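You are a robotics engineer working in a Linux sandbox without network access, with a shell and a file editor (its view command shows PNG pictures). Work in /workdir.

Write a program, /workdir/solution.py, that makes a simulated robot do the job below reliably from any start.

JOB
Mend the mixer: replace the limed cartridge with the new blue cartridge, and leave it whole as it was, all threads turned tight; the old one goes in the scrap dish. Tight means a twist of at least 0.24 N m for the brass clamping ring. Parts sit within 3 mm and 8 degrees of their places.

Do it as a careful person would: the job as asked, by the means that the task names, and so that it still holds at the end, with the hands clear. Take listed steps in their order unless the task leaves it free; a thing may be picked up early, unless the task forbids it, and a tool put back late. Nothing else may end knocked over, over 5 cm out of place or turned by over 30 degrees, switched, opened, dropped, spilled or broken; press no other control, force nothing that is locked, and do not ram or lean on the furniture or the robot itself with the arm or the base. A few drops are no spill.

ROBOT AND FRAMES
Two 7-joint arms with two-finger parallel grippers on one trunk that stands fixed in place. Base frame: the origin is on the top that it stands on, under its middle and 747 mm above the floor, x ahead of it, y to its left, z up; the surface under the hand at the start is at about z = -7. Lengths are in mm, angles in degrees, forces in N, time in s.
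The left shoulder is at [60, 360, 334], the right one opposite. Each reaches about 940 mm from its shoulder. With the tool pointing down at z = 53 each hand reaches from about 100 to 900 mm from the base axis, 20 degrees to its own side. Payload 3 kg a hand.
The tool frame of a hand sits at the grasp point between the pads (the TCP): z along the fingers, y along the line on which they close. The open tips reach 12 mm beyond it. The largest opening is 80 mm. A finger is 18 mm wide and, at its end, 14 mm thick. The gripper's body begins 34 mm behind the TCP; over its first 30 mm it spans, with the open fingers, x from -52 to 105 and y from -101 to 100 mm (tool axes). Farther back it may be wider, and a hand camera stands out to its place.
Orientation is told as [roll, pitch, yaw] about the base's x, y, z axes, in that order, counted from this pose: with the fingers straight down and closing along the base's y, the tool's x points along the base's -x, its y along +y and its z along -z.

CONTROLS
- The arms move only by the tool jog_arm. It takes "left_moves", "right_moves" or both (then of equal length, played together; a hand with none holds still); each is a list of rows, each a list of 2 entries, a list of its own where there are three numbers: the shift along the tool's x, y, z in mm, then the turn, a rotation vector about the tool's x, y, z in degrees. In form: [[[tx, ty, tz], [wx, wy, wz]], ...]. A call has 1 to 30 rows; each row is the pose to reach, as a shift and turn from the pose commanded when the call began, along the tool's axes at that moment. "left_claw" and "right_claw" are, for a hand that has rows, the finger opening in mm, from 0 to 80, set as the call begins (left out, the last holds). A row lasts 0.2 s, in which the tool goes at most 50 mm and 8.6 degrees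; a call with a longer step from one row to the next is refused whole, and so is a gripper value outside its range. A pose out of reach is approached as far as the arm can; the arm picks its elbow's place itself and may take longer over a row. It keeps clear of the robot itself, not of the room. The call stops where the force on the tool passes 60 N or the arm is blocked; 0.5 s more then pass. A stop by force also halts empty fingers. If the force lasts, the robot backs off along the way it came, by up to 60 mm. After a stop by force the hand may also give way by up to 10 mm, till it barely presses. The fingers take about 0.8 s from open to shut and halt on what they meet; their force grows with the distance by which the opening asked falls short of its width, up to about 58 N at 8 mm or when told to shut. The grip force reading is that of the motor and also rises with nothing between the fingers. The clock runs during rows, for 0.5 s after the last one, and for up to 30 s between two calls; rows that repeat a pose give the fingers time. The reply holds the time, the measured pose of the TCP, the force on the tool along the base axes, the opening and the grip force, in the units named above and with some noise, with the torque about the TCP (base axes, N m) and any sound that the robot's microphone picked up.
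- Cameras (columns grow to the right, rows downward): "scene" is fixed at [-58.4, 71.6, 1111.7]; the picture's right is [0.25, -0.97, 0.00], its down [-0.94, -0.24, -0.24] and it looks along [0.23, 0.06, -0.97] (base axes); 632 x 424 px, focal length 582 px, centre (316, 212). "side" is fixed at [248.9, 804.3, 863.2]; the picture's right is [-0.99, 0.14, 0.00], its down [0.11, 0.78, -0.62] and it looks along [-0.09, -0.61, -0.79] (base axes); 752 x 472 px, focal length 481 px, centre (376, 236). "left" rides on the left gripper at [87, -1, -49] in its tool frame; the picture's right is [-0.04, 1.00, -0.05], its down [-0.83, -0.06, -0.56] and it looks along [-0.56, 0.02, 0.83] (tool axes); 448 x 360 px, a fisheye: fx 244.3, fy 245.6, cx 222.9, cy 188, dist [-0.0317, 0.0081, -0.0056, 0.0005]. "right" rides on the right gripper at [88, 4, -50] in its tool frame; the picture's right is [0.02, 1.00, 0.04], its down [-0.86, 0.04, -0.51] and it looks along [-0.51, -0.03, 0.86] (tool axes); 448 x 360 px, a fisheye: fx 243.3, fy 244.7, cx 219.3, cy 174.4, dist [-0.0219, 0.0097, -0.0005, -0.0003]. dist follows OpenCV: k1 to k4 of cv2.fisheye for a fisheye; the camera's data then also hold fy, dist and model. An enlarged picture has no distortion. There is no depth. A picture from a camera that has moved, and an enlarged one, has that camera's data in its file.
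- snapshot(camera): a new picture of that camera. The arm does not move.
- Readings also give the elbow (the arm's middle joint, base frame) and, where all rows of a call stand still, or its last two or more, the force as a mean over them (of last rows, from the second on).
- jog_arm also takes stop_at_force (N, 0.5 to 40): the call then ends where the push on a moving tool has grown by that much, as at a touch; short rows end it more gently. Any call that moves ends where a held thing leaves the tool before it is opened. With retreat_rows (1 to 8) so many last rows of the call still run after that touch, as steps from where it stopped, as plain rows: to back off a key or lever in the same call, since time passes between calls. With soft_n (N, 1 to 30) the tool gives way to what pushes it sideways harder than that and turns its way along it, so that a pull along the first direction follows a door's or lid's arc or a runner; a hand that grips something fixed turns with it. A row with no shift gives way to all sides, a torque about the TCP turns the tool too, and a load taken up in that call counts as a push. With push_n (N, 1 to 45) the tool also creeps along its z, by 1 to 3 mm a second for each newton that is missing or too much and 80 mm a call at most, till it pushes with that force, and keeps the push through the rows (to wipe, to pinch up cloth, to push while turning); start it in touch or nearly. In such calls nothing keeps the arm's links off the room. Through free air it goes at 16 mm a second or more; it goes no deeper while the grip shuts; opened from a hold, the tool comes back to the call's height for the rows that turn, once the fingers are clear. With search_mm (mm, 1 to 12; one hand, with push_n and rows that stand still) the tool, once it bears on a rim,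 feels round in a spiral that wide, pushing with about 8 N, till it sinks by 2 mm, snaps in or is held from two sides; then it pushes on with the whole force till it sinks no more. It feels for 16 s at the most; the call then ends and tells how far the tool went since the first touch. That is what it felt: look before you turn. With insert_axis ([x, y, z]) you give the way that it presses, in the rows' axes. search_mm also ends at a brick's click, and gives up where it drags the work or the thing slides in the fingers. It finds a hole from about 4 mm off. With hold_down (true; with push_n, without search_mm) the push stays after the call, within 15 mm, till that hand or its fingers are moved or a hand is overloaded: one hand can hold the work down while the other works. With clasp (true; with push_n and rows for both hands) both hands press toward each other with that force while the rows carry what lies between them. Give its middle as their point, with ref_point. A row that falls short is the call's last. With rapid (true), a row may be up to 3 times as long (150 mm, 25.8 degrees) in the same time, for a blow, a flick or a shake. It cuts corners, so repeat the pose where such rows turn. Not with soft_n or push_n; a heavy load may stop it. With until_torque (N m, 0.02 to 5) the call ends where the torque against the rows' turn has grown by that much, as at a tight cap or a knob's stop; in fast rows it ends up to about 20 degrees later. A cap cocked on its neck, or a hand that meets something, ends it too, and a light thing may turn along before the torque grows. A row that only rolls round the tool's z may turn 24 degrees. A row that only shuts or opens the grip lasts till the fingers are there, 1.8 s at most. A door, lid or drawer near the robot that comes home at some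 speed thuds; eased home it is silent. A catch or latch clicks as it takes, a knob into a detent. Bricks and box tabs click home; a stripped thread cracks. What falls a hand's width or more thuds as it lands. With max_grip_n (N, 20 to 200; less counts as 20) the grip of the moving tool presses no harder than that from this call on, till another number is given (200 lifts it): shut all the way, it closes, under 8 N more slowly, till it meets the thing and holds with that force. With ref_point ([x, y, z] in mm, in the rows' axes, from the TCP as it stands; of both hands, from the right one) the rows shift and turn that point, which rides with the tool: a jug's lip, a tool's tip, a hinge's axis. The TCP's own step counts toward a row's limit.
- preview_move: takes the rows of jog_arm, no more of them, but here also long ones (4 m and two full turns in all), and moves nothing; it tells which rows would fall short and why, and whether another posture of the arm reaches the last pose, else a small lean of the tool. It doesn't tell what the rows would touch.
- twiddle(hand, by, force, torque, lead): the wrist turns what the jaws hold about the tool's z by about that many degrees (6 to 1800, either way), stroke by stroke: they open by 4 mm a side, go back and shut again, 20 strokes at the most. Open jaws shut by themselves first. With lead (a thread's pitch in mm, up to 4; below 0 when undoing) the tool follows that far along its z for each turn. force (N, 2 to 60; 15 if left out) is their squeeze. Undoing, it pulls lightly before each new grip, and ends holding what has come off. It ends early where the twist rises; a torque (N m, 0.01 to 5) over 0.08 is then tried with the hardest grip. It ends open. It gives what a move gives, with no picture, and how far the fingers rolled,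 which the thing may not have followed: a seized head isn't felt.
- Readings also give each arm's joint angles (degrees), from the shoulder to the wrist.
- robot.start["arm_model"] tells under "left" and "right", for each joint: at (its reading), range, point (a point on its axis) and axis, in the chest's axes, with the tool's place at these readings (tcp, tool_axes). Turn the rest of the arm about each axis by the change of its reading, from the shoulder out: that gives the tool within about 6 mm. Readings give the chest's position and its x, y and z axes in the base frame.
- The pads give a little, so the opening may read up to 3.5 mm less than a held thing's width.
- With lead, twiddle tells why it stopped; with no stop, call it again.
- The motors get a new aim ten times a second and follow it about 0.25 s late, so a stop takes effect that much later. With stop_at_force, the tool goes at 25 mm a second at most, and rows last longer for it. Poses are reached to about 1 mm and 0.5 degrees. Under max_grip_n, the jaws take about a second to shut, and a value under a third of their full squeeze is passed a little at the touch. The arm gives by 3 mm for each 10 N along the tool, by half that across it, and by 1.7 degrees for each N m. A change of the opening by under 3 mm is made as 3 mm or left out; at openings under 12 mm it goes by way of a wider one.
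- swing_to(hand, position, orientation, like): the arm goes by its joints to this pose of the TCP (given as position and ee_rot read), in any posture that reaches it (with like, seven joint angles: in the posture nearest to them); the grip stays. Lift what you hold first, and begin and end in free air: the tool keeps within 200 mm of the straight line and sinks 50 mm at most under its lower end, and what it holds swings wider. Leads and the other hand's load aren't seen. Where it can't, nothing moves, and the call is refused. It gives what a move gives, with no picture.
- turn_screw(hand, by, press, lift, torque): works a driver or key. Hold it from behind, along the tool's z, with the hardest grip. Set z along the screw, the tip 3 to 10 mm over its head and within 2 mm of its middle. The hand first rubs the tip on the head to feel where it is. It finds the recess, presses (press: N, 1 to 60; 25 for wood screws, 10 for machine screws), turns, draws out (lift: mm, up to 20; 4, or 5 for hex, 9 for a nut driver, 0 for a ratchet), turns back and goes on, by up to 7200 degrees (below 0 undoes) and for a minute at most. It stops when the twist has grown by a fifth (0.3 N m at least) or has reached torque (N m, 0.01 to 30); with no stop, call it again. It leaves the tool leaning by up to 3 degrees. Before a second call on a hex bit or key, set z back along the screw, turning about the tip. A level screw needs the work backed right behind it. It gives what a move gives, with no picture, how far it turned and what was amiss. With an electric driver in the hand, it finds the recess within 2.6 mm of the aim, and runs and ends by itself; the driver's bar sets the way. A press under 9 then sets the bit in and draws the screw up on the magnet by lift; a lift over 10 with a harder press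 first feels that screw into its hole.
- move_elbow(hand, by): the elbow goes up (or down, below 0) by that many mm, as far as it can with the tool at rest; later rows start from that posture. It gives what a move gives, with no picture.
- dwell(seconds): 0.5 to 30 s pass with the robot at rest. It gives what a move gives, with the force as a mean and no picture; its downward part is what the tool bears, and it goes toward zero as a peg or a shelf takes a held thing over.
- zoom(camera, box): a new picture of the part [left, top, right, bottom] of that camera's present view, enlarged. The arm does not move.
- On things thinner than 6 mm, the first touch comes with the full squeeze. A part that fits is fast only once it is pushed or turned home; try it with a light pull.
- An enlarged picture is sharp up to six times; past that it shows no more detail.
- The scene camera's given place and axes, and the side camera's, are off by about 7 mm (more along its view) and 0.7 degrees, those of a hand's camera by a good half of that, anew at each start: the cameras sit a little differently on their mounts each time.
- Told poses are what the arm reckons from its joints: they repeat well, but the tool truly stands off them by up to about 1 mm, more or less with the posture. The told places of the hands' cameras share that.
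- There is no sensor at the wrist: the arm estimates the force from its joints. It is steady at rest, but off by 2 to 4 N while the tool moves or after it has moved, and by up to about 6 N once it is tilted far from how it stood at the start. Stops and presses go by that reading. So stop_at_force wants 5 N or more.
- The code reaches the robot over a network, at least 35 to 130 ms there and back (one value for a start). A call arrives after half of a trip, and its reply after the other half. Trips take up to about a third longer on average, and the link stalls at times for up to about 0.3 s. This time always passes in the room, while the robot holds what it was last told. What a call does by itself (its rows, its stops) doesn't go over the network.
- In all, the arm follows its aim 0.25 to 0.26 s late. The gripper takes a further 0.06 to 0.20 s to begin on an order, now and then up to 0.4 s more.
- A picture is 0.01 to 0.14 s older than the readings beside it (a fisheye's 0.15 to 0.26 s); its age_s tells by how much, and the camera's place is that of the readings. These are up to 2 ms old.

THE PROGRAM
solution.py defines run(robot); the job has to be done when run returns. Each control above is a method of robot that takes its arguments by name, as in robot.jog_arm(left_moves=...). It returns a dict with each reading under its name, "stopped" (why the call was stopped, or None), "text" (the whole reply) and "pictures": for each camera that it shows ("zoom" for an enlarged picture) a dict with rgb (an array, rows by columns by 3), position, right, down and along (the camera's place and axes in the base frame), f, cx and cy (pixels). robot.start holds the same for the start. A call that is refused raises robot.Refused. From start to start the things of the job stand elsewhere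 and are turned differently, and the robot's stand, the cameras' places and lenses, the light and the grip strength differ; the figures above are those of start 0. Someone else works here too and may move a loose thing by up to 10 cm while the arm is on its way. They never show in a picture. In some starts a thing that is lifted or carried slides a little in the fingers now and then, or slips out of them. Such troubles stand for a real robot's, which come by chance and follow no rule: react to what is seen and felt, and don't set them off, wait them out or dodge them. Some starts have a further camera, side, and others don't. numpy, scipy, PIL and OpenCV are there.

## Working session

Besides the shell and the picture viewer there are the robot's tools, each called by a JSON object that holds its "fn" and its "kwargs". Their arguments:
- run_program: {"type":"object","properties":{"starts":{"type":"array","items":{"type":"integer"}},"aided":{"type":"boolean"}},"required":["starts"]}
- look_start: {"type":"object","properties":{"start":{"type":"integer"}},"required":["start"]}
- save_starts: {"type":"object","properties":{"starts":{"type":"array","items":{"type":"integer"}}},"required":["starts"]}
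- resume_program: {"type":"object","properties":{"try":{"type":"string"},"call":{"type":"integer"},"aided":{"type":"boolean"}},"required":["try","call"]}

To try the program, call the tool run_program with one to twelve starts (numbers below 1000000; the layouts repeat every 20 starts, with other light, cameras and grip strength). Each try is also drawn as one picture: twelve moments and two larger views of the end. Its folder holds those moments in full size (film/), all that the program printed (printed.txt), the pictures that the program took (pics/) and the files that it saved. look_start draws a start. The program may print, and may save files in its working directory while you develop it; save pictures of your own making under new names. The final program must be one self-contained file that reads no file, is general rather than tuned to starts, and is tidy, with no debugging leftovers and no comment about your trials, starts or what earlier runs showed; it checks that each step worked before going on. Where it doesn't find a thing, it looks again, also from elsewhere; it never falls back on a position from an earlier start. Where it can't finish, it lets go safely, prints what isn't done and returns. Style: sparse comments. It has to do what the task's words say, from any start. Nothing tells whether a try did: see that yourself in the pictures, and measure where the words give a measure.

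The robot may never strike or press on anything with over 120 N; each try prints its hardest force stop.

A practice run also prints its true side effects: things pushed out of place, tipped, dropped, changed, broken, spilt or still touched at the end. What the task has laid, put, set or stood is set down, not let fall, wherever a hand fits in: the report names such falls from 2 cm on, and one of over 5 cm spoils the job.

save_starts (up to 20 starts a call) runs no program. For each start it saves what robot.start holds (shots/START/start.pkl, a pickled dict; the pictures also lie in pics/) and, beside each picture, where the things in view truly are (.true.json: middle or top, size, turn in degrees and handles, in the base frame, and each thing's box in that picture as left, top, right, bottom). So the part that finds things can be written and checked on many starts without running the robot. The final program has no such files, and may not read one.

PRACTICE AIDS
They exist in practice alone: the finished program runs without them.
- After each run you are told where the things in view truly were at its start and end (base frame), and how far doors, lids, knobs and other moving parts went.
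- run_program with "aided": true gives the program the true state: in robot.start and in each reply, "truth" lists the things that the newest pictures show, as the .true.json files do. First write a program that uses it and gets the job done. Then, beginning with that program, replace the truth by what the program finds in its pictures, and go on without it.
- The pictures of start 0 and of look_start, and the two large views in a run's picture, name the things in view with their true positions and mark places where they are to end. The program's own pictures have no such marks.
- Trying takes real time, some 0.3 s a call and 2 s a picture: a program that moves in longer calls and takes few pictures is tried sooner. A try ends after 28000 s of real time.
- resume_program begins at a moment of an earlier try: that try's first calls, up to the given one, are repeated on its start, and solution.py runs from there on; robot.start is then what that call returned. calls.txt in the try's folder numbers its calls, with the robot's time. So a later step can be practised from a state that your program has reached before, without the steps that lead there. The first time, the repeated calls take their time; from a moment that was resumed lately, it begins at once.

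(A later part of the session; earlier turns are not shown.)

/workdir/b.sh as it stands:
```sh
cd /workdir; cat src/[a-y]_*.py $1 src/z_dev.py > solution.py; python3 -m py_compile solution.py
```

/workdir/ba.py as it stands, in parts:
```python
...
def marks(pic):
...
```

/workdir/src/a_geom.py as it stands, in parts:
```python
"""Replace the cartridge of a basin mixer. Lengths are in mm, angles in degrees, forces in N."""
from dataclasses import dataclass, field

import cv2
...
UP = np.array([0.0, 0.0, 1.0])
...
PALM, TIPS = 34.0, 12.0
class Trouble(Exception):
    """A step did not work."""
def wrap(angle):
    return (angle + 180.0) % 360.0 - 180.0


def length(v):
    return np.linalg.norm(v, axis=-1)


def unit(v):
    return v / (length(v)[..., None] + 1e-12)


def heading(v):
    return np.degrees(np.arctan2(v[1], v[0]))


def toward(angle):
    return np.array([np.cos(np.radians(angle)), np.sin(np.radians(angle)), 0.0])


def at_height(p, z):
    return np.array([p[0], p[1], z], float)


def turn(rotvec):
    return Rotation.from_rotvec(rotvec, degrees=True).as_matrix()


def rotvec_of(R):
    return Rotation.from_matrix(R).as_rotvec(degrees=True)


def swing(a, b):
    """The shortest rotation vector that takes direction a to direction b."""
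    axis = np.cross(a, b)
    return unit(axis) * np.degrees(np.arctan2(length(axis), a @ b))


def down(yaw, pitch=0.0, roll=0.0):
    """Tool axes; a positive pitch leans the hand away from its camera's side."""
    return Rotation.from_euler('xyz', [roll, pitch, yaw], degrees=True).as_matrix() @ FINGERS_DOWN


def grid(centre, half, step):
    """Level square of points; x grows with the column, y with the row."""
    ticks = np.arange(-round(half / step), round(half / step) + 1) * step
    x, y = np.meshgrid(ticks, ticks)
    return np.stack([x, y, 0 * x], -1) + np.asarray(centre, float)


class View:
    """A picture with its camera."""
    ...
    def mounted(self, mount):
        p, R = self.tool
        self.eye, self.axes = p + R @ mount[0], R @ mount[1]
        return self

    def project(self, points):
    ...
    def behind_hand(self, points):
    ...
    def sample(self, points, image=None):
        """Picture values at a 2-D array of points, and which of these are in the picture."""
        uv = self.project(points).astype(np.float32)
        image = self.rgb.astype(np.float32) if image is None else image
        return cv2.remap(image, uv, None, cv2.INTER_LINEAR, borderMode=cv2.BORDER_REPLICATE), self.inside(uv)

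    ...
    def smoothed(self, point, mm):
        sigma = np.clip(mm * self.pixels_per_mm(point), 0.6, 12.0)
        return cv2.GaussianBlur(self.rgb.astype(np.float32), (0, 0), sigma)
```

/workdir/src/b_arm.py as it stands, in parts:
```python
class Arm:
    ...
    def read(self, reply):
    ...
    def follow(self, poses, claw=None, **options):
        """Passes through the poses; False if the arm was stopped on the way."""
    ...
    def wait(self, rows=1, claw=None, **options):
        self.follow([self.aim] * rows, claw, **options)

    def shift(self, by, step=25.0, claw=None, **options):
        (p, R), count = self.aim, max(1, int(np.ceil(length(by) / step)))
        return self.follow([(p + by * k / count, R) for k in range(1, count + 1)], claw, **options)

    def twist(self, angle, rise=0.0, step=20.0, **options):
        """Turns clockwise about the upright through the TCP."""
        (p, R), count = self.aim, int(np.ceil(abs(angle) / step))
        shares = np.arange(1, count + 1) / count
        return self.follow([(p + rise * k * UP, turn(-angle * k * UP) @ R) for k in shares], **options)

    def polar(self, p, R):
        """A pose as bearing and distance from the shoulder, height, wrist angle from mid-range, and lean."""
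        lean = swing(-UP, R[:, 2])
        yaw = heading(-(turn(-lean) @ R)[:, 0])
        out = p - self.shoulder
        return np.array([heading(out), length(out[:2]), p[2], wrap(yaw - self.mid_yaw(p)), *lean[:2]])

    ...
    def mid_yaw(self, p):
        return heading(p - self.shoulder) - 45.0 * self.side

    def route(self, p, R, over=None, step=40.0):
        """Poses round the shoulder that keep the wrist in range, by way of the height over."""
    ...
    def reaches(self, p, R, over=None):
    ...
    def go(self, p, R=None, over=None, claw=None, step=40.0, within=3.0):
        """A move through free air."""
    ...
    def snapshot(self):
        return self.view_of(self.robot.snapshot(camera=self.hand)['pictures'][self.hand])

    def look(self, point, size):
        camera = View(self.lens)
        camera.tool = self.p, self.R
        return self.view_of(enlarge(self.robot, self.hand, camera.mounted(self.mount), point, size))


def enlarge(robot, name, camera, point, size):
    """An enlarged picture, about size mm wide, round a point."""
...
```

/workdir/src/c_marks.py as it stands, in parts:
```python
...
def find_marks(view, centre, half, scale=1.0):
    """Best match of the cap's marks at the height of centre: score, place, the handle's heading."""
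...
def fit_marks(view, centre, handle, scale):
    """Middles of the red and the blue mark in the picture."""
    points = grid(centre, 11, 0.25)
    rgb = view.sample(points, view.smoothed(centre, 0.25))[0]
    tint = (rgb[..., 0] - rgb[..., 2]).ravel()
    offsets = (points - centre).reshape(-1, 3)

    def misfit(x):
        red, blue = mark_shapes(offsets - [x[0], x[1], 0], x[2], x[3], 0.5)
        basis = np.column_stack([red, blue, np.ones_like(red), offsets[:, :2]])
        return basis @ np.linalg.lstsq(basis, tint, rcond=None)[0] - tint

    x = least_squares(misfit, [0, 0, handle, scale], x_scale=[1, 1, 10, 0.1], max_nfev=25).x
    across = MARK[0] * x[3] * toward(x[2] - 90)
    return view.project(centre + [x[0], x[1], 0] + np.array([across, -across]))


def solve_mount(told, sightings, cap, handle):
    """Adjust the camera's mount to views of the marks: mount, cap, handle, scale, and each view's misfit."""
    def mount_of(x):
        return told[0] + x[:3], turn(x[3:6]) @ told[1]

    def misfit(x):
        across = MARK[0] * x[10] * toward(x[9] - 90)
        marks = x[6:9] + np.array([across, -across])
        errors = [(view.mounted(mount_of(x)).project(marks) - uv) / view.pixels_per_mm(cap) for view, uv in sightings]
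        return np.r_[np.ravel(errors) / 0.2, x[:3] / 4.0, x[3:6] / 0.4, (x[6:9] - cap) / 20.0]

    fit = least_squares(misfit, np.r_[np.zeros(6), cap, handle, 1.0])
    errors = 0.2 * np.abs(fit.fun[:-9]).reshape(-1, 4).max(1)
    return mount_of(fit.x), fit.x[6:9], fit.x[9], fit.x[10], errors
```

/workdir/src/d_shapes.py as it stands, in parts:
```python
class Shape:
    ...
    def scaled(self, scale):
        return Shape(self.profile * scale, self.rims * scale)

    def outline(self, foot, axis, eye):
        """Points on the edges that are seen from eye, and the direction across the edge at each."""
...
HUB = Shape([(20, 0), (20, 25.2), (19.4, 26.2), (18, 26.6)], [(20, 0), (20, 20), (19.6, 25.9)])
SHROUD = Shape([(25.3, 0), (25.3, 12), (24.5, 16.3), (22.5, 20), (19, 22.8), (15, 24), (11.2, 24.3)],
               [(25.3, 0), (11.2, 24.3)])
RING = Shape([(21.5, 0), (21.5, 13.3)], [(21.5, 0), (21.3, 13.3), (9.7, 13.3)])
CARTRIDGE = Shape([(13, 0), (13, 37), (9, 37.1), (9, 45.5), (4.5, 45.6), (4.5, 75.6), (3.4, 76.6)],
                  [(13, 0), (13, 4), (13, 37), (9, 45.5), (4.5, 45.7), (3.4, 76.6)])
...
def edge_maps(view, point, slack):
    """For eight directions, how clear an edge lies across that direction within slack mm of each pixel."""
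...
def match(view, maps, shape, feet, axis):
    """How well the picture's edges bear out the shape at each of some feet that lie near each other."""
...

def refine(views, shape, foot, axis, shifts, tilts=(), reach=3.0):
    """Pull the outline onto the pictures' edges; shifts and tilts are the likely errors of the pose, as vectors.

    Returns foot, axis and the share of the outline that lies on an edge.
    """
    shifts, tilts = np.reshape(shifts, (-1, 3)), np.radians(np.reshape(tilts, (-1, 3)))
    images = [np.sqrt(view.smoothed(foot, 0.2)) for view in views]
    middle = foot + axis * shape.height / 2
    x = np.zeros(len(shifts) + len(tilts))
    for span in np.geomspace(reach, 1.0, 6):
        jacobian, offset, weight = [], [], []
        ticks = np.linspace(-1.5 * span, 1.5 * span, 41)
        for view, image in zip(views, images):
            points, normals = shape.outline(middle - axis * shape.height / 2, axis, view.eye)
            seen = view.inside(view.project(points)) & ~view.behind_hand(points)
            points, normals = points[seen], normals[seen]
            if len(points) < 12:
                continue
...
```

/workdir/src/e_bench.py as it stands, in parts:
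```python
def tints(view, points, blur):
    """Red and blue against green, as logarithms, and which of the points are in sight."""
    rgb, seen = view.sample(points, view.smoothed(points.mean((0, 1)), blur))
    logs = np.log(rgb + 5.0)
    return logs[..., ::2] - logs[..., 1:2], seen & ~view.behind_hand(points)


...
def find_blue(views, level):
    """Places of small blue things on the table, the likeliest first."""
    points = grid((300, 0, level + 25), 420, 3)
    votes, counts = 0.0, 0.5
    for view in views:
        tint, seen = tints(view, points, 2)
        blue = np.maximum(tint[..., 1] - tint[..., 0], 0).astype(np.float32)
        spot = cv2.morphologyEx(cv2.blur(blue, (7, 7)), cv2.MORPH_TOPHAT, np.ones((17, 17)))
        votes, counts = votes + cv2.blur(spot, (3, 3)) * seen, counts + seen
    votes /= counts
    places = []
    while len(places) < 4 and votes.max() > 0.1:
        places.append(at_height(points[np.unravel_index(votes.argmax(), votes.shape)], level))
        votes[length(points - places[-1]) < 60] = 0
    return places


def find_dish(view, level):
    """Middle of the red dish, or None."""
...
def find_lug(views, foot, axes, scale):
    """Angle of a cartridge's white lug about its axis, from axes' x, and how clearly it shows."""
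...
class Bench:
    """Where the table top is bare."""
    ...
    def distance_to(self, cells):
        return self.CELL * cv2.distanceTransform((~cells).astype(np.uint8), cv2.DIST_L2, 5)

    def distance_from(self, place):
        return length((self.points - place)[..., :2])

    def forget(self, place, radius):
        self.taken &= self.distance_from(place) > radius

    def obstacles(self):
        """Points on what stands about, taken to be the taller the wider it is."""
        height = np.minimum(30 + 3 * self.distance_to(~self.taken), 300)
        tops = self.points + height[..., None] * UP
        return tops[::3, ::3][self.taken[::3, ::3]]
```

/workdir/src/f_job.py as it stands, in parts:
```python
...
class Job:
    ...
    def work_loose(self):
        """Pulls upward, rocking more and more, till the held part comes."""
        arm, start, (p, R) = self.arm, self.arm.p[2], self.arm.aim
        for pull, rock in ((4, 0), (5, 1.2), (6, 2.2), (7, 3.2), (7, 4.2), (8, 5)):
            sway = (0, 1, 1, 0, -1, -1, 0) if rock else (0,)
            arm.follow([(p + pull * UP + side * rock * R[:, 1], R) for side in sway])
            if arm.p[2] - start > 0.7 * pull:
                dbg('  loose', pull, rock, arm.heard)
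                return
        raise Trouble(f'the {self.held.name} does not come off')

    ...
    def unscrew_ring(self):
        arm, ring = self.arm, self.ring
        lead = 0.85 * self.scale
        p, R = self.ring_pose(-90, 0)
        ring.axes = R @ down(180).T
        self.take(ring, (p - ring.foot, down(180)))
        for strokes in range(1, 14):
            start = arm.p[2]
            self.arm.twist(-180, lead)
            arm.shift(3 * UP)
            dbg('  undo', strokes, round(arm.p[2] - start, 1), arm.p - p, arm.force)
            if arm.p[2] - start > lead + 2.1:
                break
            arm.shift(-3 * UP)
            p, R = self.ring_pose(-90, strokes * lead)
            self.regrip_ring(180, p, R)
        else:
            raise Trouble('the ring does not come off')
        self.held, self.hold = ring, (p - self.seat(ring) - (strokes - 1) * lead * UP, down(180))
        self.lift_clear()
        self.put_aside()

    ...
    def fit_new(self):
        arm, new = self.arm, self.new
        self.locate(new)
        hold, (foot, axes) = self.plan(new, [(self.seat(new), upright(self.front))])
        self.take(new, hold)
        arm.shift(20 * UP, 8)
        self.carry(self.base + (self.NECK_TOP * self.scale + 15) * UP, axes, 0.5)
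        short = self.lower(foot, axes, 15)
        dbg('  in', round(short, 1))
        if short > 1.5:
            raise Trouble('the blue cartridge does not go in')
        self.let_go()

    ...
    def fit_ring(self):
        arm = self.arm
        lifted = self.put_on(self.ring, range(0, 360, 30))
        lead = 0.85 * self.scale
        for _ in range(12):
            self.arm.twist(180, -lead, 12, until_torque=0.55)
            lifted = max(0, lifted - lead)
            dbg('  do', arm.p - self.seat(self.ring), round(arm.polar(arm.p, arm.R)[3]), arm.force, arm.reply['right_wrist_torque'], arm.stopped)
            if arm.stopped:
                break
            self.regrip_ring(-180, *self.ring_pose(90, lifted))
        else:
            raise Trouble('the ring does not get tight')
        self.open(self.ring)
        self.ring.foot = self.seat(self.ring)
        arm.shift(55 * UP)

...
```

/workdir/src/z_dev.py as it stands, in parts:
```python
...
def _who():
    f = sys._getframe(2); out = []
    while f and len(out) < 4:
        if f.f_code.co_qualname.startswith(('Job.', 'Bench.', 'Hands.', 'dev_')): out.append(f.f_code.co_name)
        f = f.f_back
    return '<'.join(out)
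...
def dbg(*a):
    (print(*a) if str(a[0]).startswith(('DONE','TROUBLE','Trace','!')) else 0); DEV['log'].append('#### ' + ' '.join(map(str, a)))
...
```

View /tmp/m.png

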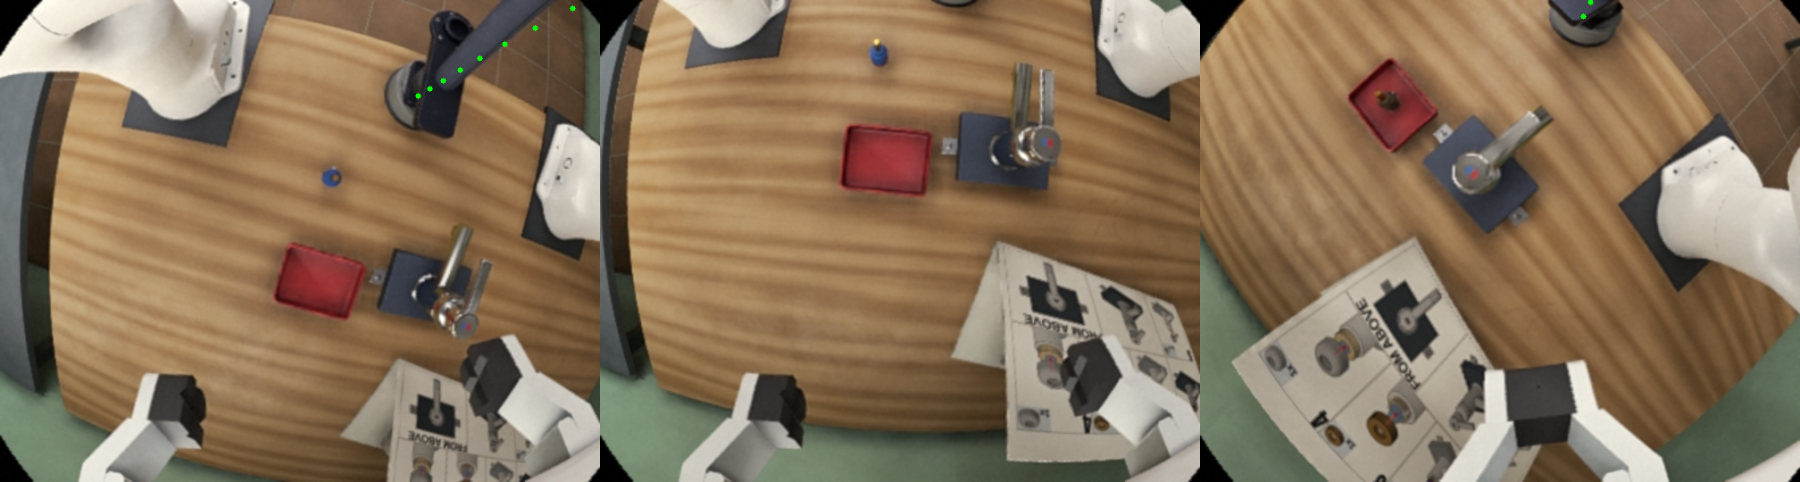

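```bash
cd /workdir && rm src/f_job.py && cat > src/f_scene.py <<'E'

@dataclass(eq=False)
class Part:
    """A part of the mixer. Its axes: x to the handle or lug, z from the foot up."""
    name: str
    shape: Shape
    seat: np.ndarray
    grip: float
    width: float
    foot: np.ndarray
    axes: np.ndarray
    fitted: bool = True

    @property
    def middle(self):
        return self.foot + self.axes[:, 2] * self.shape.height / 2

    @property
    def tilt(self):
        return length(swing(UP, self.axes[:, 2]))


def upright(front):
    return turn(front * UP)


def tool_pose(hold, foot, axes):
    """Where the tool is when a part stands at foot and axes; hold is the tool's pose in the part's frame."""
    return foot + axes @ hold[0], axes @ hold[1]


def box_distance(points, low, high):
    return length(np.maximum(0, np.maximum(np.array(low) - points, points - high))).min()


def column(foot, radius, height):
    return [foot + radius * toward(a) + z * UP for a in range(0, 360, 30) for z in np.arange(height, 0, -25)]


class Scene:
    """What is known of the mixer, its parts and the table."""
    # Heights over the table in the whole mixer, at scale 1.
    CAP, STEM_TOP, NECK_TOP = 168.0, 159.5, 118.5

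    def __init__(self, cap, front, scale, arms):
        self.front, self.scale = front, scale
        self.level = cap[2] - self.CAP * scale
        self.base = at_height(cap, self.level)
        self.bench = self.dish = None

        def part(name, shape, seat, grip, width):
            seat = self.over_base(seat)
            return Part(name, shape.scaled(scale), seat, grip, width * scale, seat, upright(front))

        deepest = self.STEM_TOP * scale - PALM + 2
        self.lever = part('lever', HUB, 141, 16 * scale, 40.2)
        self.shroud = part('shroud', SHROUD, 109, max(deepest - 109 * scale, TIPS + 2.5), 50.2)
        self.ring = part('ring', RING, 111, max(deepest - 111 * scale, TIPS + 2.5), 42.9)
        self.old = part('limed cartridge', CARTRIDGE, 83, 46 * scale + TIPS + 3, 9.1)
        self.new = part('blue cartridge', CARTRIDGE, 83, 46 * scale + TIPS + 3, 9.1)
        self.new.fitted = False
        self.parts = [self.lever, self.shroud, self.ring, self.old, self.new]
        spout = [self.over_base(100) + scale * out * toward(front) for out in range(40, 130, 20)]
        mast = column(np.zeros(3), 30, 600) + column(np.zeros(3), 62, 115)
        self.fixtures = np.vstack([spout, column(self.base, 25 * scale, 110 * scale), self.plate(), mast,
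                                   *(column(arm.shoulder, 70, 400) for arm in arms)])

    def over_base(self, height):
        return self.base + height * self.scale * UP

    def plate(self):
        corners = [(x, y, 0) for x in range(-45, 46, 15) for y in range(-66, 67, 22)]
        return self.over_base(22) + self.scale * np.array(corners) @ upright(self.front).T

    def on_mixer(self, place):
        return length((place - self.base)[:2]) < 28 and place[2] > self.level + 70

    def obstacles(self, but=None):
        points = [self.fixtures, self.bench.obstacles(), column(self.dish, 58, 22)]
        for part in self.parts:
            if part is not but:
                local = [r * toward(a) + h * UP for r, h in part.shape.profile for a in range(0, 360, 60)]
                if part is self.lever:
                    local += [self.scale * np.array([out, 0, 27]) for out in (40, 55, 70, 88)]
                points.append(part.foot + np.array(local) @ part.axes.T)
        return np.vstack(points)

    def clearance(self, arm, p, R, opening, obstacles):
        """The least distance from hand and wrist to the obstacle points and the table."""
        local, inner, outer = (obstacles - p) @ R, opening / 2, opening / 2 + 22
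        body = [((-45, -101, -200), (40, 101, -PALM)), ((0, -35, -110), (108, 35, -PALM))]
        fingers = [((-10, inner, -PALM), (10, outer, TIPS)), ((-10, -outer, -PALM), (10, -inner, TIPS))]
        lowest = p[2] + min(np.minimum(R[2] * low, R[2] * high).sum() for low, high in body)
        wrist = p - 207 * R[:, 2] + 88 * unit(np.cross(np.cross(R[:, 2], (arm.shoulder - p) * [1, 1, 0]), R[:, 2]))
        forearm = wrist + 85 * toward(heading(wrist - arm.shoulder) + 90)
        return min(lowest - self.level + 10, *(length(obstacles - joint).min() - 55 for joint in (wrist, forearm)),
                   *(box_distance(local, *box) for box in body), *(2 * box_distance(local, *box) for box in fingers))

    def strain(self, arm, p, R, opening, obstacles):
        """How unfit a pose of the hand is: near to things, to the wrist's limits or to the limits of reach."""
        if self.on_mixer(p):
            obstacles = obstacles[length((obstacles - self.base)[:, :2]) > 135]
        reach = length((p - 207 * R[:, 2] - arm.shoulder)[:2])
        return (max(0, 25 - self.clearance(arm, p, R, opening, obstacles)) ** 2 / 4
                + max(0, abs(arm.polar(p, R)[3]) - 110) + max(0, 300 - reach, reach - 700) / 2)

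    def free_spot(self, part, arm):
        """A place on the bare table with room for the hand, near the mixer."""
        bench = self.bench
        reach = bench.distance_from(arm.shoulder)
        wide = cv2.morphologyEx(bench.taken.astype(np.uint8), cv2.MORPH_OPEN, np.ones((9, 9))) > 0
        lacks = [50 - bench.distance_to(bench.taken), 130 - bench.distance_to(wide), 340 - reach, reach - 660,
                 250 - bench.points[..., 0]]
        things = [(self.base, 165), (self.dish, 135)]
        things += [(other.foot, 135 if other.shape.height > 50 else 95) for other in self.parts if other is not part]
        if part is self.lever:
            things += [(place - 70 * toward(self.front), gap - 25) for place, gap in things]
        else:
            things.append((self.lever.foot + 70 * self.lever.axes[:, 0], 90))
        lacks += [gap - bench.distance_from(place) for place, gap in things]
        cost = bench.distance_from(self.base) + 8 * np.maximum(lacks, 0).sum(0)
        return bench.points[np.unravel_index(cost.argmin(), cost.shape)]

E
cat > src/g_eyes.py <<'E'

class Eyes:
    """Moves the hand about and finds things with its camera."""

    def __init__(self, robot):
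        self.robot = robot
        self.arm, self.helper = Arm(robot, 'right'), Arm(robot, 'left')
        self.scene = self.first_views = None
        self.held = self.hold = None

    @staticmethod
    def park(arm):
        arm.go(np.array([400.0, 450.0 * arm.side, 480.0]), down(0), over=460)

    def travel(self, p, R, claw=None, within=3.0):
        """Moves the hand, high enough to pass over everything on the way."""
        arm, scene, obstacles = self.arm, self.scene, self.scene.obstacles(self.held)
        obstacles = obstacles[obstacles[:, 2] < 310]

        def blocked(q, Q):
            if self.held:
                local = (obstacles - q) @ Q @ self.hold[1].T + self.hold[0]
                r = self.held.shape.radius
                if box_distance(local, (-r, -r, 0), (4.5 * r if self.held is scene.lever else r, r, self.held.shape.height)) < 12:
                    return True
            return scene.clearance(arm, q, Q, max(claw or 0, arm.width), obstacles) < 15 or length(obstacles - q).min() < 35

        over = max(p[2], arm.p[2])
        while over < 380 and any(blocked(*pose) for pose in arm.route(p, R, over, 15) if pose[0][2] > over - 1):
            over += 15
        arm.go(p, R, over, claw, 25.0 if self.held else 40.0, within)

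    def overviews(self):
        """Wide pictures of the table from three places."""
        for place, yaw in (((240, -120, 430), 20), ((400, -40, 420), 10), ((300, 170, 420), 55)):
            self.arm.go(np.array(place, float), down(yaw, 22), over=400, claw=None if self.held else 80)
            yield self.arm.snapshot()

    def scene_view(self):
        return View(self.robot.snapshot(camera='scene')['pictures']['scene'])

    def survey(self):
        for arm in (self.helper, self.arm):
            self.park(arm)
        middle, fixed = np.array([270.0, 60.0, 155.0]), self.scene_view()
        found = [find_marks(View(enlarge(self.robot, 'scene', fixed, middle, 500)), middle, 260)]
        views = []
        for view in self.overviews():
            views.append(view)
            if max(score for score, *_ in found) < 0.85:
                below = at_height(view.eye, middle[2])
                found.append(find_marks(self.arm.look(below, 400), below, 220))
        score, cap, _ = max(found, key=lambda f: f[0])
        if score < 0.7:
            raise Trouble('the mixer is not in sight')
        scene = Scene(*self.measure_mixer(cap), (self.arm, self.helper))
        self.first_views = [view.mounted(self.arm.mount) for view in views]
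        dishes = [dish for view in views + [fixed] if (dish := find_dish(view, scene.level)) is not None]
        blues = [blue for blue in find_blue(views, scene.level) if length(blue - scene.base) > 45]
        if not dishes or not blues:
            raise Trouble('the scrap dish or the blue cartridge is not in sight')
        scene.bench, scene.dish, scene.new.foot = Bench(views + [fixed], scene.level), dishes[0], blues[0]
        for place, radius in ((scene.base, 115), (scene.dish, 88), (scene.new.foot, 40)):
            scene.bench.forget(place, radius)
        self.scene = scene

    def measure_mixer(self, cap):
        """Finds the cap, the handle's heading, the mixer's size and the camera's true mount from the cap's marks."""
        arm, sightings, scale = self.arm, [], 1.0
        for wrist, pitch, roll, offset in ((15, 0, 0, (0, 0, 130)), (-100, 15, 0, (10, 30, 90)), (-100, 0, 0, (0, 0, 50)),
                                           (-45, 0, 15, (0, -30, 60)), (15, 0, -15, (-15, 25, 50)),
                                           (80, 15, 0, (0, 0, 45)), (80, 0, 0, (20, 40, 70)), (0, 0, 0, (0, 0, 45))):
            R = down(arm.mid_yaw(cap) + wrist, pitch, roll)
            if not arm.reaches(cap - R @ offset, R):
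                continue
            arm.go(cap - R @ offset, R)
            arm.wait()
            half = 45 if len(sightings) < 2 else 15
            view = arm.look(cap, 2 * half + 30)
            score, place, front = find_marks(view, cap, half, scale)
            if score > 0.72:
                sightings.append((view, fit_marks(view, place, front, scale)))
                arm.mount, cap, front, scale, errors = solve_mount(arm.told_mount, sightings, place, front)
        if len(sightings) < 5 or errors.max() > 1.0:
            arm.mount = arm.told_mount
            raise Trouble("the mixer's place cannot be measured")
        arm.go(cap + (TIPS + 8) * UP, down(arm.mid_yaw(cap)), claw=0)
        if arm.shift(-14 * UP, 1.0, stop_at_force=6):
            raise Trouble("the mixer's cap cannot be felt")
        felt = at_height(cap, arm.p[2] - TIPS)
        arm.shift(40 * UP)
        dbg('cap0', cap, round(scale, 3), 'felt', round(felt[2], 1))
        arm.mount, cap, front, scale, errors = solve_mount(arm.told_mount, sightings, felt, front, 0.2)
        dbg('cap', cap, round(front, 1), round(scale, 3), errors.max().round(2), len(sightings))
        return cap, front, scale

    def look_round(self, point, count, size, but=None):
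        """Pictures of a point from several sides."""
        arm, obstacles = self.arm, self.scene.obstacles(but)
        options = []
        for bearing in range(0, 360, 30):
            sight = unit(0.62 * toward(bearing) + UP)
            screened = length(np.cross(obstacles - point, sight))[(obstacles - point) @ sight > 10].min(initial=99)
            for askew, pitch in ((0, 0), (0, 20), (40, 10), (-40, 10)):
                R = down(bearing + 180 + askew, pitch)
                p = point + 240 * sight - R @ arm.mount[0]
                cost = self.scene.strain(arm, p, R, 80, obstacles) + 2 * max(0, 35 - screened) + (abs(askew) + pitch) / 8
                options.append((cost + abs(arm.polar(p, R)[3] - arm.polar(*arm.aim)[3]) / 30, bearing, p, R))
        views, bearings, apart = [], [], 120 if count > 2 else 90
        for _ in range(20):
            options.sort(key=lambda o: o[0] + sum(max(0, apart - abs(wrap(o[1] - b))) for b in bearings) / 1.5)
            _, bearing, p, R = options.pop(0)
            if arm.reaches(p, R, p[2]):
                self.travel(p, R, 80)
                views.append(arm.look(point, size))
                bearings.append(bearing)
                if len(views) == count:
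                    return views
        raise Trouble(f'the camera cannot be brought to {np.round(point)}')

    def likely_places(self, part):
        """Where the part was last known, then where the table differs from how it first looked."""
        scene = self.scene
        yield part.middle
        views = list(self.overviews())
        known = [other.middle for other in scene.parts if other is not part]
        if part is not scene.lever:
            known += [scene.lever.middle + out * scene.lever.axes[:, 0] for out in (40, 75)]
        places = find_blue(views, scene.level)[:2] if part is scene.new else []
        for place in (places + find_changes(self.first_views, views, scene.level, known))[:6]:
            yield at_height(place, scene.level + 22)
        yield scene.over_base(135)

    def locate(self, part):
        """Finds a loose part, however it lies."""
        scene = self.scene
        for place in self.likely_places(part):
            views = self.look_round(place, 3, 130, part)
            floor = scene.over_base(scene.NECK_TOP)[2] if scene.on_mixer(place) and part.shape.height > 50 else -np.inf
            foot, axis, support = find_shape(views, part.shape, place, scene.level, floor)
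            dbg('locate', part.name, foot, axis, foot - part.foot, round(support, 2))
            middle = foot + axis * part.shape.height / 2
            twin = any(length(middle - other.middle) < 12 and not other.fitted for other in scene.parts if other is not part)
            if support > 0.38 and not twin:
                part.foot, part.axes = foot, self.orient(part, views, foot, axis)
                return
        raise Trouble(f'the {part.name} is not to be found')

    def orient(self, part, views, foot, axis):
        """The axes of a part that was found; x is in the upright plane unless a lug or the marks show."""
        scene = self.scene
        axes = turn(swing(UP, axis)) @ upright(heading(axis))
        if part is scene.lever and axis[2] > 0.9:
            cap = foot + axis * part.shape.height
            return turn(swing(UP, axis)) @ upright(read_handle(views, cap, scene.scale))
        if part is scene.new and axis[2] > 0.9:
            angle, contrast = find_lug(views, foot, axes, scene.scale)
            dbg('lug', round(wrap(heading(axis) + angle + 90), 1), round(contrast, 2))
            return axes @ upright(angle)
        return axes

    def locate_dish(self):
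        scene = self.scene
        for view in chain([self.arm.snapshot()], self.overviews()):
            dish = find_dish(view, scene.level)
            if dish is not None:
                dbg('dish', dish, dish - scene.dish)
                scene.dish = dish
                return
        raise Trouble('the scrap dish is not to be found')

E
cat > src/h_hands.py <<'E'

class Hands(Eyes):
    """Takes, carries and sets down the parts."""

    def holds(self, part, leans):
        spins = (0, 180) if part is self.scene.lever or part.tilt > 25 else range(0, 360, 30)
        for spin, lean in product(spins, leans):
            p, R = (part.grip + min(abs(lean), 30) / 12) * UP, down(spin + 180, lean)
            tool_p, tool_R = tool_pose((p, R), part.foot, part.axes)
            tips = tool_p[2] + TIPS * tool_R[2, 2] - 9 * abs(tool_R[2, 0])
            yield abs(lean) / 3 + abs(wrap(spin)) / 40, (p + max(0, self.scene.level + 2 - tips) * part.axes[2], R)

    def plan(self, part, goals, leans=(0, 25, -25, 40, 60), worst=np.inf):
        """A hold on the part that the hand can take both here and at one of the goal poses."""
        arm, scene, obstacles = self.arm, self.scene, self.scene.obstacles(part)

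        def strain(hold, pose):
            return scene.strain(arm, *tool_pose(hold, *pose), part.width + 20, obstacles)

        options = []
        for cost, hold in self.holds(part, leans):
            there = sorted((strain(hold, goal), k) for k, goal in enumerate(goals))
            options.append((cost + strain(hold, (part.foot, part.axes)) + there[0][0], hold, [goals[k] for _, k in there[:3]]))
        for cost, hold, near in sorted(options, key=lambda o: o[0])[:20]:
            if (cost < worst and arm.reaches(*tool_pose(hold, part.foot, part.axes), 220)
                    and any(arm.reaches(*tool_pose(hold, *goal), 220) for goal in near)):
                dbg('plan', part.name, round(cost), near[0][0], hold[1][:, 2])
                return hold
        raise Trouble(f'the hand cannot get at the {part.name}')

    def easiest(self, goals):
        """Of some poses for the held part, the one that suits the hand best."""
        arm, obstacles = self.arm, self.scene.obstacles(self.held)

        def cost(goal):
            pose = tool_pose(self.hold, *goal)
            roll = abs(arm.polar(*pose)[3] - arm.polar(*arm.aim)[3])
            return self.scene.strain(arm, *pose, self.held.width + 20, obstacles) + roll / 30

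        for goal in sorted(goals, key=cost):
            if arm.reaches(*tool_pose(self.hold, *goal), 220):
                return goal
        raise Trouble(f'the {self.held.name} cannot be brought to its place')

    def close(self, part):
        self.arm.wait(2, 0, max_grip_n=70)
        if abs(self.arm.width - part.width) > 3:
            raise Trouble(f'the fingers have missed the {part.name}')

    def open(self, room=20):
        arm, width = self.arm, self.arm.width
        for _ in range(3):
            arm.wait(1, width + room)
            if arm.width > min(width + room / 2, 75):
                self.held = None
                return
        raise Trouble('the fingers do not open')

    def take(self, part, hold):
        arm = self.arm
        p, R = tool_pose(hold, part.foot, part.axes)
        back = part.axes[:, 2] if part.tilt < 45 else UP
        self.travel(p + 55 * back, R, part.width + 22)
        if not part.fitted and not self.scene.on_mixer(part.middle):
            foot, _, support = refine([arm.look(part.middle, 100)], part.shape, part.foot, part.axes[:, 2], np.diag([2, 2, 0.3]))
            dbg('  still', part.name, foot - part.foot, round(support, 2))
            if support < 0.3 or length(foot - part.foot) > 2:
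                raise Trouble(f'the {part.name} has moved')
        if not arm.follow(arm.route(p + 4 * back, R, step=5), stop_at_force=12):
            raise Trouble(f'something is in the way of the {part.name}')
        arm.go(p, R, within=0.5)
        self.close(part)
        self.held, self.hold = part, (part.axes.T @ (arm.p - part.foot), part.axes.T @ arm.R)

    def held_pose(self):
        axes = self.arm.R @ self.hold[1].T
        return self.arm.p - axes @ self.hold[0], axes

    def feel_hold(self):
        if abs(self.arm.width - self.held.width) > 3 or 'left the tool' in str(self.arm.stopped):
            raise Trouble(f'the {self.held.name} has slipped from the fingers')

    def check_hold(self):
        """Looks whether the part has slid in the fingers, and allows for it; returns by how much."""
        arm, part = self.arm, self.held
        self.feel_hold()
        part.foot, part.axes = self.held_pose()
        foot, axes, slide = find_held(arm.look(part.middle, 90), part.shape, part.foot, part.axes)
        if slide > 0.8:
            part.foot, part.axes = foot, axes
            self.hold = axes.T @ (arm.p - foot), axes.T @ arm.R
        return slide

    def carry(self, foot, axes, within=3.0):
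        self.travel(*tool_pose(self.hold, foot, axes), within=within)
        if self.check_hold() > 0.8:
            self.arm.go(*tool_pose(self.hold, foot, axes), step=10, within=within)

    def lower(self, foot, axes, force=7.0, slow=6.0):
        """Lowers the held part till it bears; returns how far it is above foot."""
        arm = self.arm
        p, R = tool_pose(self.hold, foot, axes)
        if arm.follow(arm.route(p + slow * UP, R, step=5), stop_at_force=force + 3):
            arm.follow(arm.route(p - 7 * UP, R, step=1.2), stop_at_force=force)
        self.feel_hold()
        return arm.p[2] - p[2]

    def let_go(self):
        part = self.held
        part.foot, part.axes = self.held_pose()
        self.open()
        self.arm.shift(55 * UP)

    def set_down(self, goals):
        foot, axes = self.easiest(goals)
        self.carry(foot + 30 * UP, axes)
        short = self.lower(foot, axes)
        dbg('  set', round(short, 1))
        if short > 6:
            self.scene.bench.occupy(foot, 20)
            raise Trouble(f'something is under the {self.held.name}')
        self.let_go()

    def aside(self, part):
        spot = self.scene.free_spot(part, self.arm)
        return [(spot, upright(front)) for front in ([self.scene.front] if part is self.scene.lever else range(0, 360, 30))]

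    def lift_clear(self):
        scene, part = self.scene, self.held
        part.fitted, rise = False, 20
        if scene.on_mixer(part.middle):
            top = scene.NECK_TOP if part in (scene.old, scene.new) else scene.STEM_TOP
            rise = scene.over_base(top)[2] + 18 - self.held_pose()[0][2]
        if not self.arm.shift(rise * UP, 8):
            raise Trouble(f'the {part.name} does not come up')
        self.check_hold()

    def recover(self):
        """Sets down what is still held, notes where a lost part should be, and takes the hand clear."""
        arm, scene, part = self.arm, self.scene, self.held
        if part:
            part.foot, part.axes = self.held_pose()
            if not part.fitted and abs(arm.width - part.width) < 3:
                with suppress(Trouble):
                    self.lift_clear()
                    self.set_down(self.aside(part))
                    return
                part.foot, part.axes = self.held_pose()
            if not part.fitted:
                part.foot = part.seat + 10 * UP if scene.on_mixer(part.middle) else at_height(part.middle, scene.level)
                part.axes = upright(heading(part.axes[:, 0]))
        self.held = None
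        if arm.width > 3:
            self.open()
        arm.shift(max(60, 240 - arm.p[2]) * UP * (arm.p[2] < 300), 20)

E
cat > src/i_job.py <<'E'

class Job(Hands):
    """The steps of the repair. Each can be begun again after a mishap."""
    HALF_PITCH = 0.85
    TIGHT = 0.55

    def work_loose(self):
        """Pulls upward, rocking more and more, till the held part comes."""
        arm, start, (p, R) = self.arm, self.arm.p[2], self.arm.aim
        for pull, rock in ((4, 0), (6, 0), (6, 1.2), (6, 2.2), (7, 3.2), (7, 4.2), (8, 5)):
            sway = (0, 1, 1, 0, -1, -1, 0) if rock else (0,)
            arm.follow([(p + pull * UP + side * rock * R[:, 1], R) for side in sway])
            if 'pop' in arm.heard or arm.p[2] - start > 3:
                dbg('  loose', self.held.name, pull, rock, arm.heard)
                return
        arm.follow([(p, R)])
        raise Trouble(f'the {self.held.name} does not come off')

    def ring_pose(self, wrist, lifted):
        ring = self.scene.ring
        return ring.seat + max(ring.grip, lifted + TIPS + 2) * UP, down(self.arm.mid_yaw(ring.seat) + wrist)

    def regrip_ring(self, wrist, lifted):
        arm, ring = self.arm, self.scene.ring
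        p, R = self.ring_pose(wrist, lifted)
        self.open(12)
        arm.twist(arm.polar(*arm.aim)[3] - wrist, p[2] - arm.aim[0][2], 23)
        arm.go(p, R, within=0.7)
        self.close(ring)
        self.held, self.hold = ring, (p - ring.seat - lifted * UP, down(180))

    def unscrew(self):
        """Half turns till a light pull lifts the ring."""
        arm, lead = self.arm, self.HALF_PITCH * self.scene.scale
        lifted = self.held.foot[2] - self.held.seat[2]
        for strokes in range(13):
            start = arm.p[2]
            arm.shift(3.5 * UP)
            if arm.p[2] - start > 2.3:
                dbg('  undone', strokes)
                return
            arm.shift(-3.5 * UP)
            self.regrip_ring(-90, min(lifted + strokes * lead, 8))
            arm.twist(-180, lead)
        raise Trouble('the ring does not come off')

    def pick_up(self, part, hold):
        scene = self.scene
        self.take(part, hold)
        if scene.on_mixer(part.middle):
            if part is scene.ring:
                self.unscrew()
            else:
                self.work_loose()
        self.lift_clear()

    def put_aside(self, part):
        self.pick_up(part, self.plan(part, self.aside(part), *([(0,)] if part.fitted else [])))
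        self.set_down(self.aside(part))

    def fetch(self, part, goals, leans=(0,)):
        """Picks the part up so that it can go to one of the goals, by way of a free place if need be."""
        for _ in range(3):
            if not part.fitted:
                self.locate(part)
            hold = None
            if part.tilt < 8:
                with suppress(Trouble):
                    hold = self.plan(part, goals, leans, 70)
            if hold:
                return self.pick_up(part, hold)
            self.put_aside(part)
        raise Trouble(f'there is no good hold on the {part.name}')

    def take_off(self, part):
        if not part.fitted:
            self.locate(part)
        if self.scene.on_mixer(part.middle):
            self.put_aside(part)

    def scrap_old(self):
        scene, old = self.scene, self.scene.old

        def goals(height=4):
            return [(scene.dish + height * UP, upright(front)) for front in range(0, 360, 15)]

        for _ in range(3):
            if not old.fitted:
                self.locate(old)
                self.locate_dish()
                if length((old.middle - scene.dish)[:2]) < 25:
                    return
            self.pick_up(old, self.plan(old, goals()))
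            self.carry(*self.easiest(goals(130)))
            self.locate_dish()
            self.set_down(goals())
        raise Trouble('the limed cartridge does not stay in the dish')

    def fit_new(self):
        arm, scene, new = self.arm, self.scene, self.scene.new
        axes = upright(scene.front)
        self.fetch(new, [(new.seat, axes)])
        self.carry(scene.over_base(scene.NECK_TOP) + 15 * UP, axes, 0.5)
        short = self.lower(new.seat, axes, 15)
        dbg('  in', round(short, 1), arm.force)
        if short > 2.5:
            raise Trouble('the blue cartridge does not go in')
        self.let_go()
        new.fitted = True

    def put_on(self, part, fronts):
        """Lowers the part over the stem till it bears; returns how far it is above its seat."""
        scene = self.scene
        goals = [(part.seat, upright(front)) for front in fronts]
        self.fetch(part, goals)
        axes = self.ring_pose(90, 0)[1] @ self.hold[1].T if part is scene.ring else self.easiest(goals)[1]
        axes = upright(heading(axes[:, 0]))
        self.carry(scene.over_base(scene.STEM_TOP) + 15 * UP, axes, 0.5)
        short = self.lower(part.seat, axes, slow=11)
        dbg('  on', part.name, round(short, 1), self.arm.heard)
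        if short > (11 if part is scene.ring else 4):
            raise Trouble(f'the {part.name} does not go on')
        return short

    def fit_ring(self):
        arm, ring, lead = self.arm, self.scene.ring, self.HALF_PITCH * self.scene.scale
        lifted = self.put_on(ring, range(0, 360, 30))
        for strokes in range(12):
            if not arm.twist(180, -lead, 12, until_torque=self.TIGHT):
                break
            lifted = max(0, lifted - lead)
            self.regrip_ring(90, lifted)
        else:
            raise Trouble('the ring does not get tight')
        tq = [arm.reply['right_wrist_torque'][2]]
        for _ in range(3):
            arm.twist(3, 0, 1.5)
            tq.append(arm.reply['right_wrist_torque'][2])
        dbg('  tight', strokes, round(90 - arm.polar(*arm.aim)[3]), tq, arm.reply['right_grip_force'], arm.heard)
        self.let_go()
        ring.foot, ring.fitted = ring.seat, True

    def press_on(self, part, fronts, opening):
        """Sets a push fit on, and presses it with the fingertips till it snaps in."""
        arm = self.arm
        self.put_on(part, fronts)
        heard = arm.heard
        self.let_go()
        if 'snap' not in heard:
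            top = part.seat + (part.shape.height + TIPS) * UP
            inward = unit((arm.shoulder - top) * [1, 1, 0])
            arm.go(top + 30 * UP, claw=opening)
            arm.go(top + 9 * UP)
            arm.shift(-15 * UP, 1.5, stop_at_force=6)
            heard = arm.heard
            for _ in range(12):
                if 'snap' in heard or arm.force[2] > 48:
                    break
                arm.shift(2 * (0.17 * inward - UP), 1)
                heard = arm.heard
            dbg('  press', heard, arm.force, arm.p - top)
            arm.shift(70 * UP)
        if 'snap' not in heard:
            raise Trouble(f'the {part.name} does not snap in')
        part.foot, part.fitted = part.seat, True

    def steps(self):
        return [('find the mixer, the dish and the new cartridge', self.survey),
                ('take off the lever', lambda: self.take_off(self.scene.lever)),
                ('take off the shroud', lambda: self.take_off(self.scene.shroud)),
                ('unscrew the clamping ring', lambda: self.take_off(self.scene.ring)),
                ('put the limed cartridge in the scrap dish', self.scrap_old),
                ('put in the blue cartridge', self.fit_new),
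                ('screw the clamping ring tight', self.fit_ring),
                ('put on the shroud', lambda: self.press_on(self.scene.shroud, range(0, 360, 30), 20 * self.scene.scale)),
                ('put on the lever', lambda: self.press_on(self.scene.lever, [self.scene.front], 0))]

    def attempt(self, name, step):
        for _ in range(4):
            try:
                step()
                return True
            except (Trouble, self.robot.Refused) as trouble:
                dbg('!', f'{name}: {trouble}'[:150])
            with suppress(Trouble, self.robot.Refused):
                self.recover()
        return False


def run(robot):
    job = Job(robot)
    steps = job.steps()
    while steps and job.attempt(*steps[0]):
        steps.pop(0)
    with suppress(Trouble, robot.Refused):
        job.park(job.arm)
    dbg('TROUBLE Not done: ' + '; '.join(name for name, _ in steps[:1]) if steps else 'DONE')

E
python3 - <<'E'
s=open('src/a_geom.py').read()
s=s.replace("from dataclasses import dataclass, field\n","from contextlib import suppress\nfrom dataclasses import dataclass\nfrom itertools import chain, product\n")
s=s.replace("""    return unit(axis) * np.degrees(np.arctan2(length(axis), a @ b))""","""    return unit(axis + [1e-9, 0, 0]) * np.degrees(np.arctan2(length(axis), a @ b))""")
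open('src/a_geom.py','w').write(s)
s=open('src/b_arm.py').read()
s=s.replace("self.aim, int(np.ceil(abs(angle) / step))","self.aim, max(1, int(np.ceil(abs(angle) / step)))")
open('src/b_arm.py','w').write(s)
s=open('src/c_marks.py').read()
s=s.replace("def solve_mount(told, sightings, cap, handle):","def solve_mount(told, sightings, cap, handle, height_error=20.0):").replace("(x[6:9] - cap) / 20.0]","(x[6:9] - cap) / [20, 20, height_error]]")
s=s.replace('''    """Middles of the red and the blue mark in the picture."""''','''    """Middles of the red and the blue mark, at the height of centre."""''')
s=s.replace("    return view.project(centre + [x[0], x[1], 0] + np.array([across, -across]))\n",'''    return centre + [x[0], x[1], 0] + np.array([across, -across])


def read_handle(views, cap, scale):
    """Heading of an upright lever's handle."""
    sightings = [(find_marks(view, cap, 4, scale), view) for view in views]
    (score, place, handle), view = max(sightings, key=lambda s: s[0][0])
    if score < 0.7:
        raise Trouble("the lever's marks do not show")
    red, blue = fit_marks(view, place, handle, scale)
    return heading(red - blue) + 90
''')
open('src/c_marks.py','w').write(s)
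s=open('src/g_eyes.py').read()
s=s.replace("(view, fit_marks(view, place, front, scale))","(view, view.project(fit_marks(view, place, front, scale)))")
open('src/g_eyes.py','w').write(s)
s=open('src/d_shapes.py').read()
s=s.replace("tilts=(), reach=3.0):","tilts=(), floor=-np.inf):").replace("np.geomspace(reach, 1.0, 6)","np.geomspace(3.0, 1.0, 6)").replace("& ~view.behind_hand(points)\n","& ~view.behind_hand(points) & (points[:, 2] > floor)\n")
s+='''
def find_shape(views, shape, place, level, floor):
    """The best pose of a shape near a place, as foot, axis and support; standing on the table is tried first."""
    best = (place, UP, 0.0)
    if place[2] < level + 70:
        feet = grid(at_height(place, level), 30, 3).reshape(-1, 3)
        scores = sum(match(view, edge_maps(view, place, 3), shape, feet, UP) for view in views)
        best = refine(views, shape, feet[scores.argmax()], UP, np.diag([5, 5, 1.0]))
        flipped = refine(views, shape, best[0] + shape.height * UP, -UP, np.diag([5, 5, 1.0]))
        if best[2] > max(0.42, flipped[2]):
            return best
    maps = [edge_maps(view, place, 5) for view in views]
    middles = np.vstack([grid(at_height(place, z), 32, 4).reshape(-1, 3)
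                         for z in np.arange(max(level + 6, place[2] - 32), place[2] + 25, 4)])
    guesses = []
    for tilt in range(0, 181, 18):
        for bearing in np.linspace(0, 360, 1 + int(23 * np.sin(np.radians(tilt))), endpoint=False):
            axis = turn(tilt * toward(bearing)) @ UP
            feet = middles - axis * shape.height / 2
            lowest = feet[:, 2] + (shape.profile @ [-length(axis[:2]), axis[2]]).min()
            feet = feet[(lowest > level - 3) & ((lowest < level + 28) | (place[2] > level + 70))]
            if len(feet):
                scores = sum(match(view, edges, shape, feet, axis) for view, edges in zip(views, maps))
                guesses.append((scores.max(), feet[scores.argmax()], axis))
    for _, foot, axis in sorted(guesses, key=lambda g: -g[0])[:10]:
        for _ in range(2):
            foot, axis, support = refine(views, shape, foot, axis, 5 * np.eye(3), 10 * np.eye(3), floor)
        if support > best[2] + 0.02:
            best = foot, axis, support
    return best


def find_held(view, shape, foot, axes):
    """Foot and axes of a part between the fingers, and how far its outline is from where it should be."""
    p, R = view.tool
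    shifts = R.T * [[2.0], [0.3], [2.0]]
    best = refine([view], shape, foot, axes[:, 2], shifts, 4 * R[:, 1])
    maps, guesses = edge_maps(view, p, 2), []
    for angle in range(-24, 25, 4):
        tip = turn(angle * R[:, 1])
        feet = p + tip @ (foot - p) + grid(np.zeros(3), 10, 2).reshape(-1, 3)[:, [0, 2, 1]] @ R.T
        scores = match(view, maps, shape, feet, tip @ axes[:, 2])
        guesses.append((scores.max(), feet[scores.argmax()], tip @ axes[:, 2]))
    for _, *guess in sorted(guesses, key=lambda g: -g[0])[:3]:
        fit = refine([view], shape, *guess, shifts, 4 * R[:, 1])
        if fit[2] > best[2] + 0.05:
            best = fit
    tip = turn(swing(axes[:, 2], best[1]))
    points, normals = shape.outline(foot, axes[:, 2], view.eye)
    moved = ((best[0] + (points - foot) @ tip.T - points) * normals).sum(1)
    slide = np.sqrt(np.mean(moved ** 2)) if best[2] > 0.33 else 0.0
    dbg('  hold', round(shape.radius), (best[0] + tip @ (p - foot) - p) @ R, round(rotvec_of(tip) @ R[:, 1], 1), round(best[2], 2), round(slide, 1))
    return best[0], tip @ axes, slide

'''
open('src/d_shapes.py','w').write(s)
s=open('src/e_bench.py').read()
s=s.replace('''    votes /= counts
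    places = []
    while len(places) < 4 and votes.max() > 0.1:
        places.append(at_height(points[np.unravel_index(votes.argmax(), votes.shape)], level))
        votes[length(points - places[-1]) < 60] = 0
    return places
''','''    return peaks(votes / counts, points, level)


def find_changes(before, after, level, known):
    """Places away from the known ones where the table has changed, the likeliest first."""
    points = grid((300, 0, level + 14), 420, 3)
    changes = []
    for pair in zip(before, after):
        plans = [view.sample(points, np.log(view.smoothed(points[0, 0], 1) + 15)) for view in pair]
        change = plans[1][0] - plans[0][0]
        change = length(change - cv2.blur(change, (41, 41)))
        changes.append(cv2.blur(change * plans[1][1] * ~pair[1].behind_hand(points), (9, 9)))
    votes = np.median(changes, 0) + 0.3 * np.max(changes, 0)
    for place in known:
        votes[length((points - place)[..., :2]) < 34] = 0
    return peaks(votes, points, level)


def peaks(votes, points, level):
    places = []
    while len(places) < 6 and votes.max() > 0.1:
        places.append(at_height(points[np.unravel_index(votes.argmax(), votes.shape)], level))
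        votes = votes * (length((points - places[-1])[..., :2]) > 45)
    return places
''').replace('''    def obstacles(self):''','''    def occupy(self, place, radius):
        self.taken |= self.distance_from(place) < radius

    def obstacles(self):''')
open('src/e_bench.py','w').write(s)
E
sed -i "s/'Hands.', /'Hands.', 'Eyes.', /" src/z_dev.py; sh b.sh
```

```text
(no output)
```

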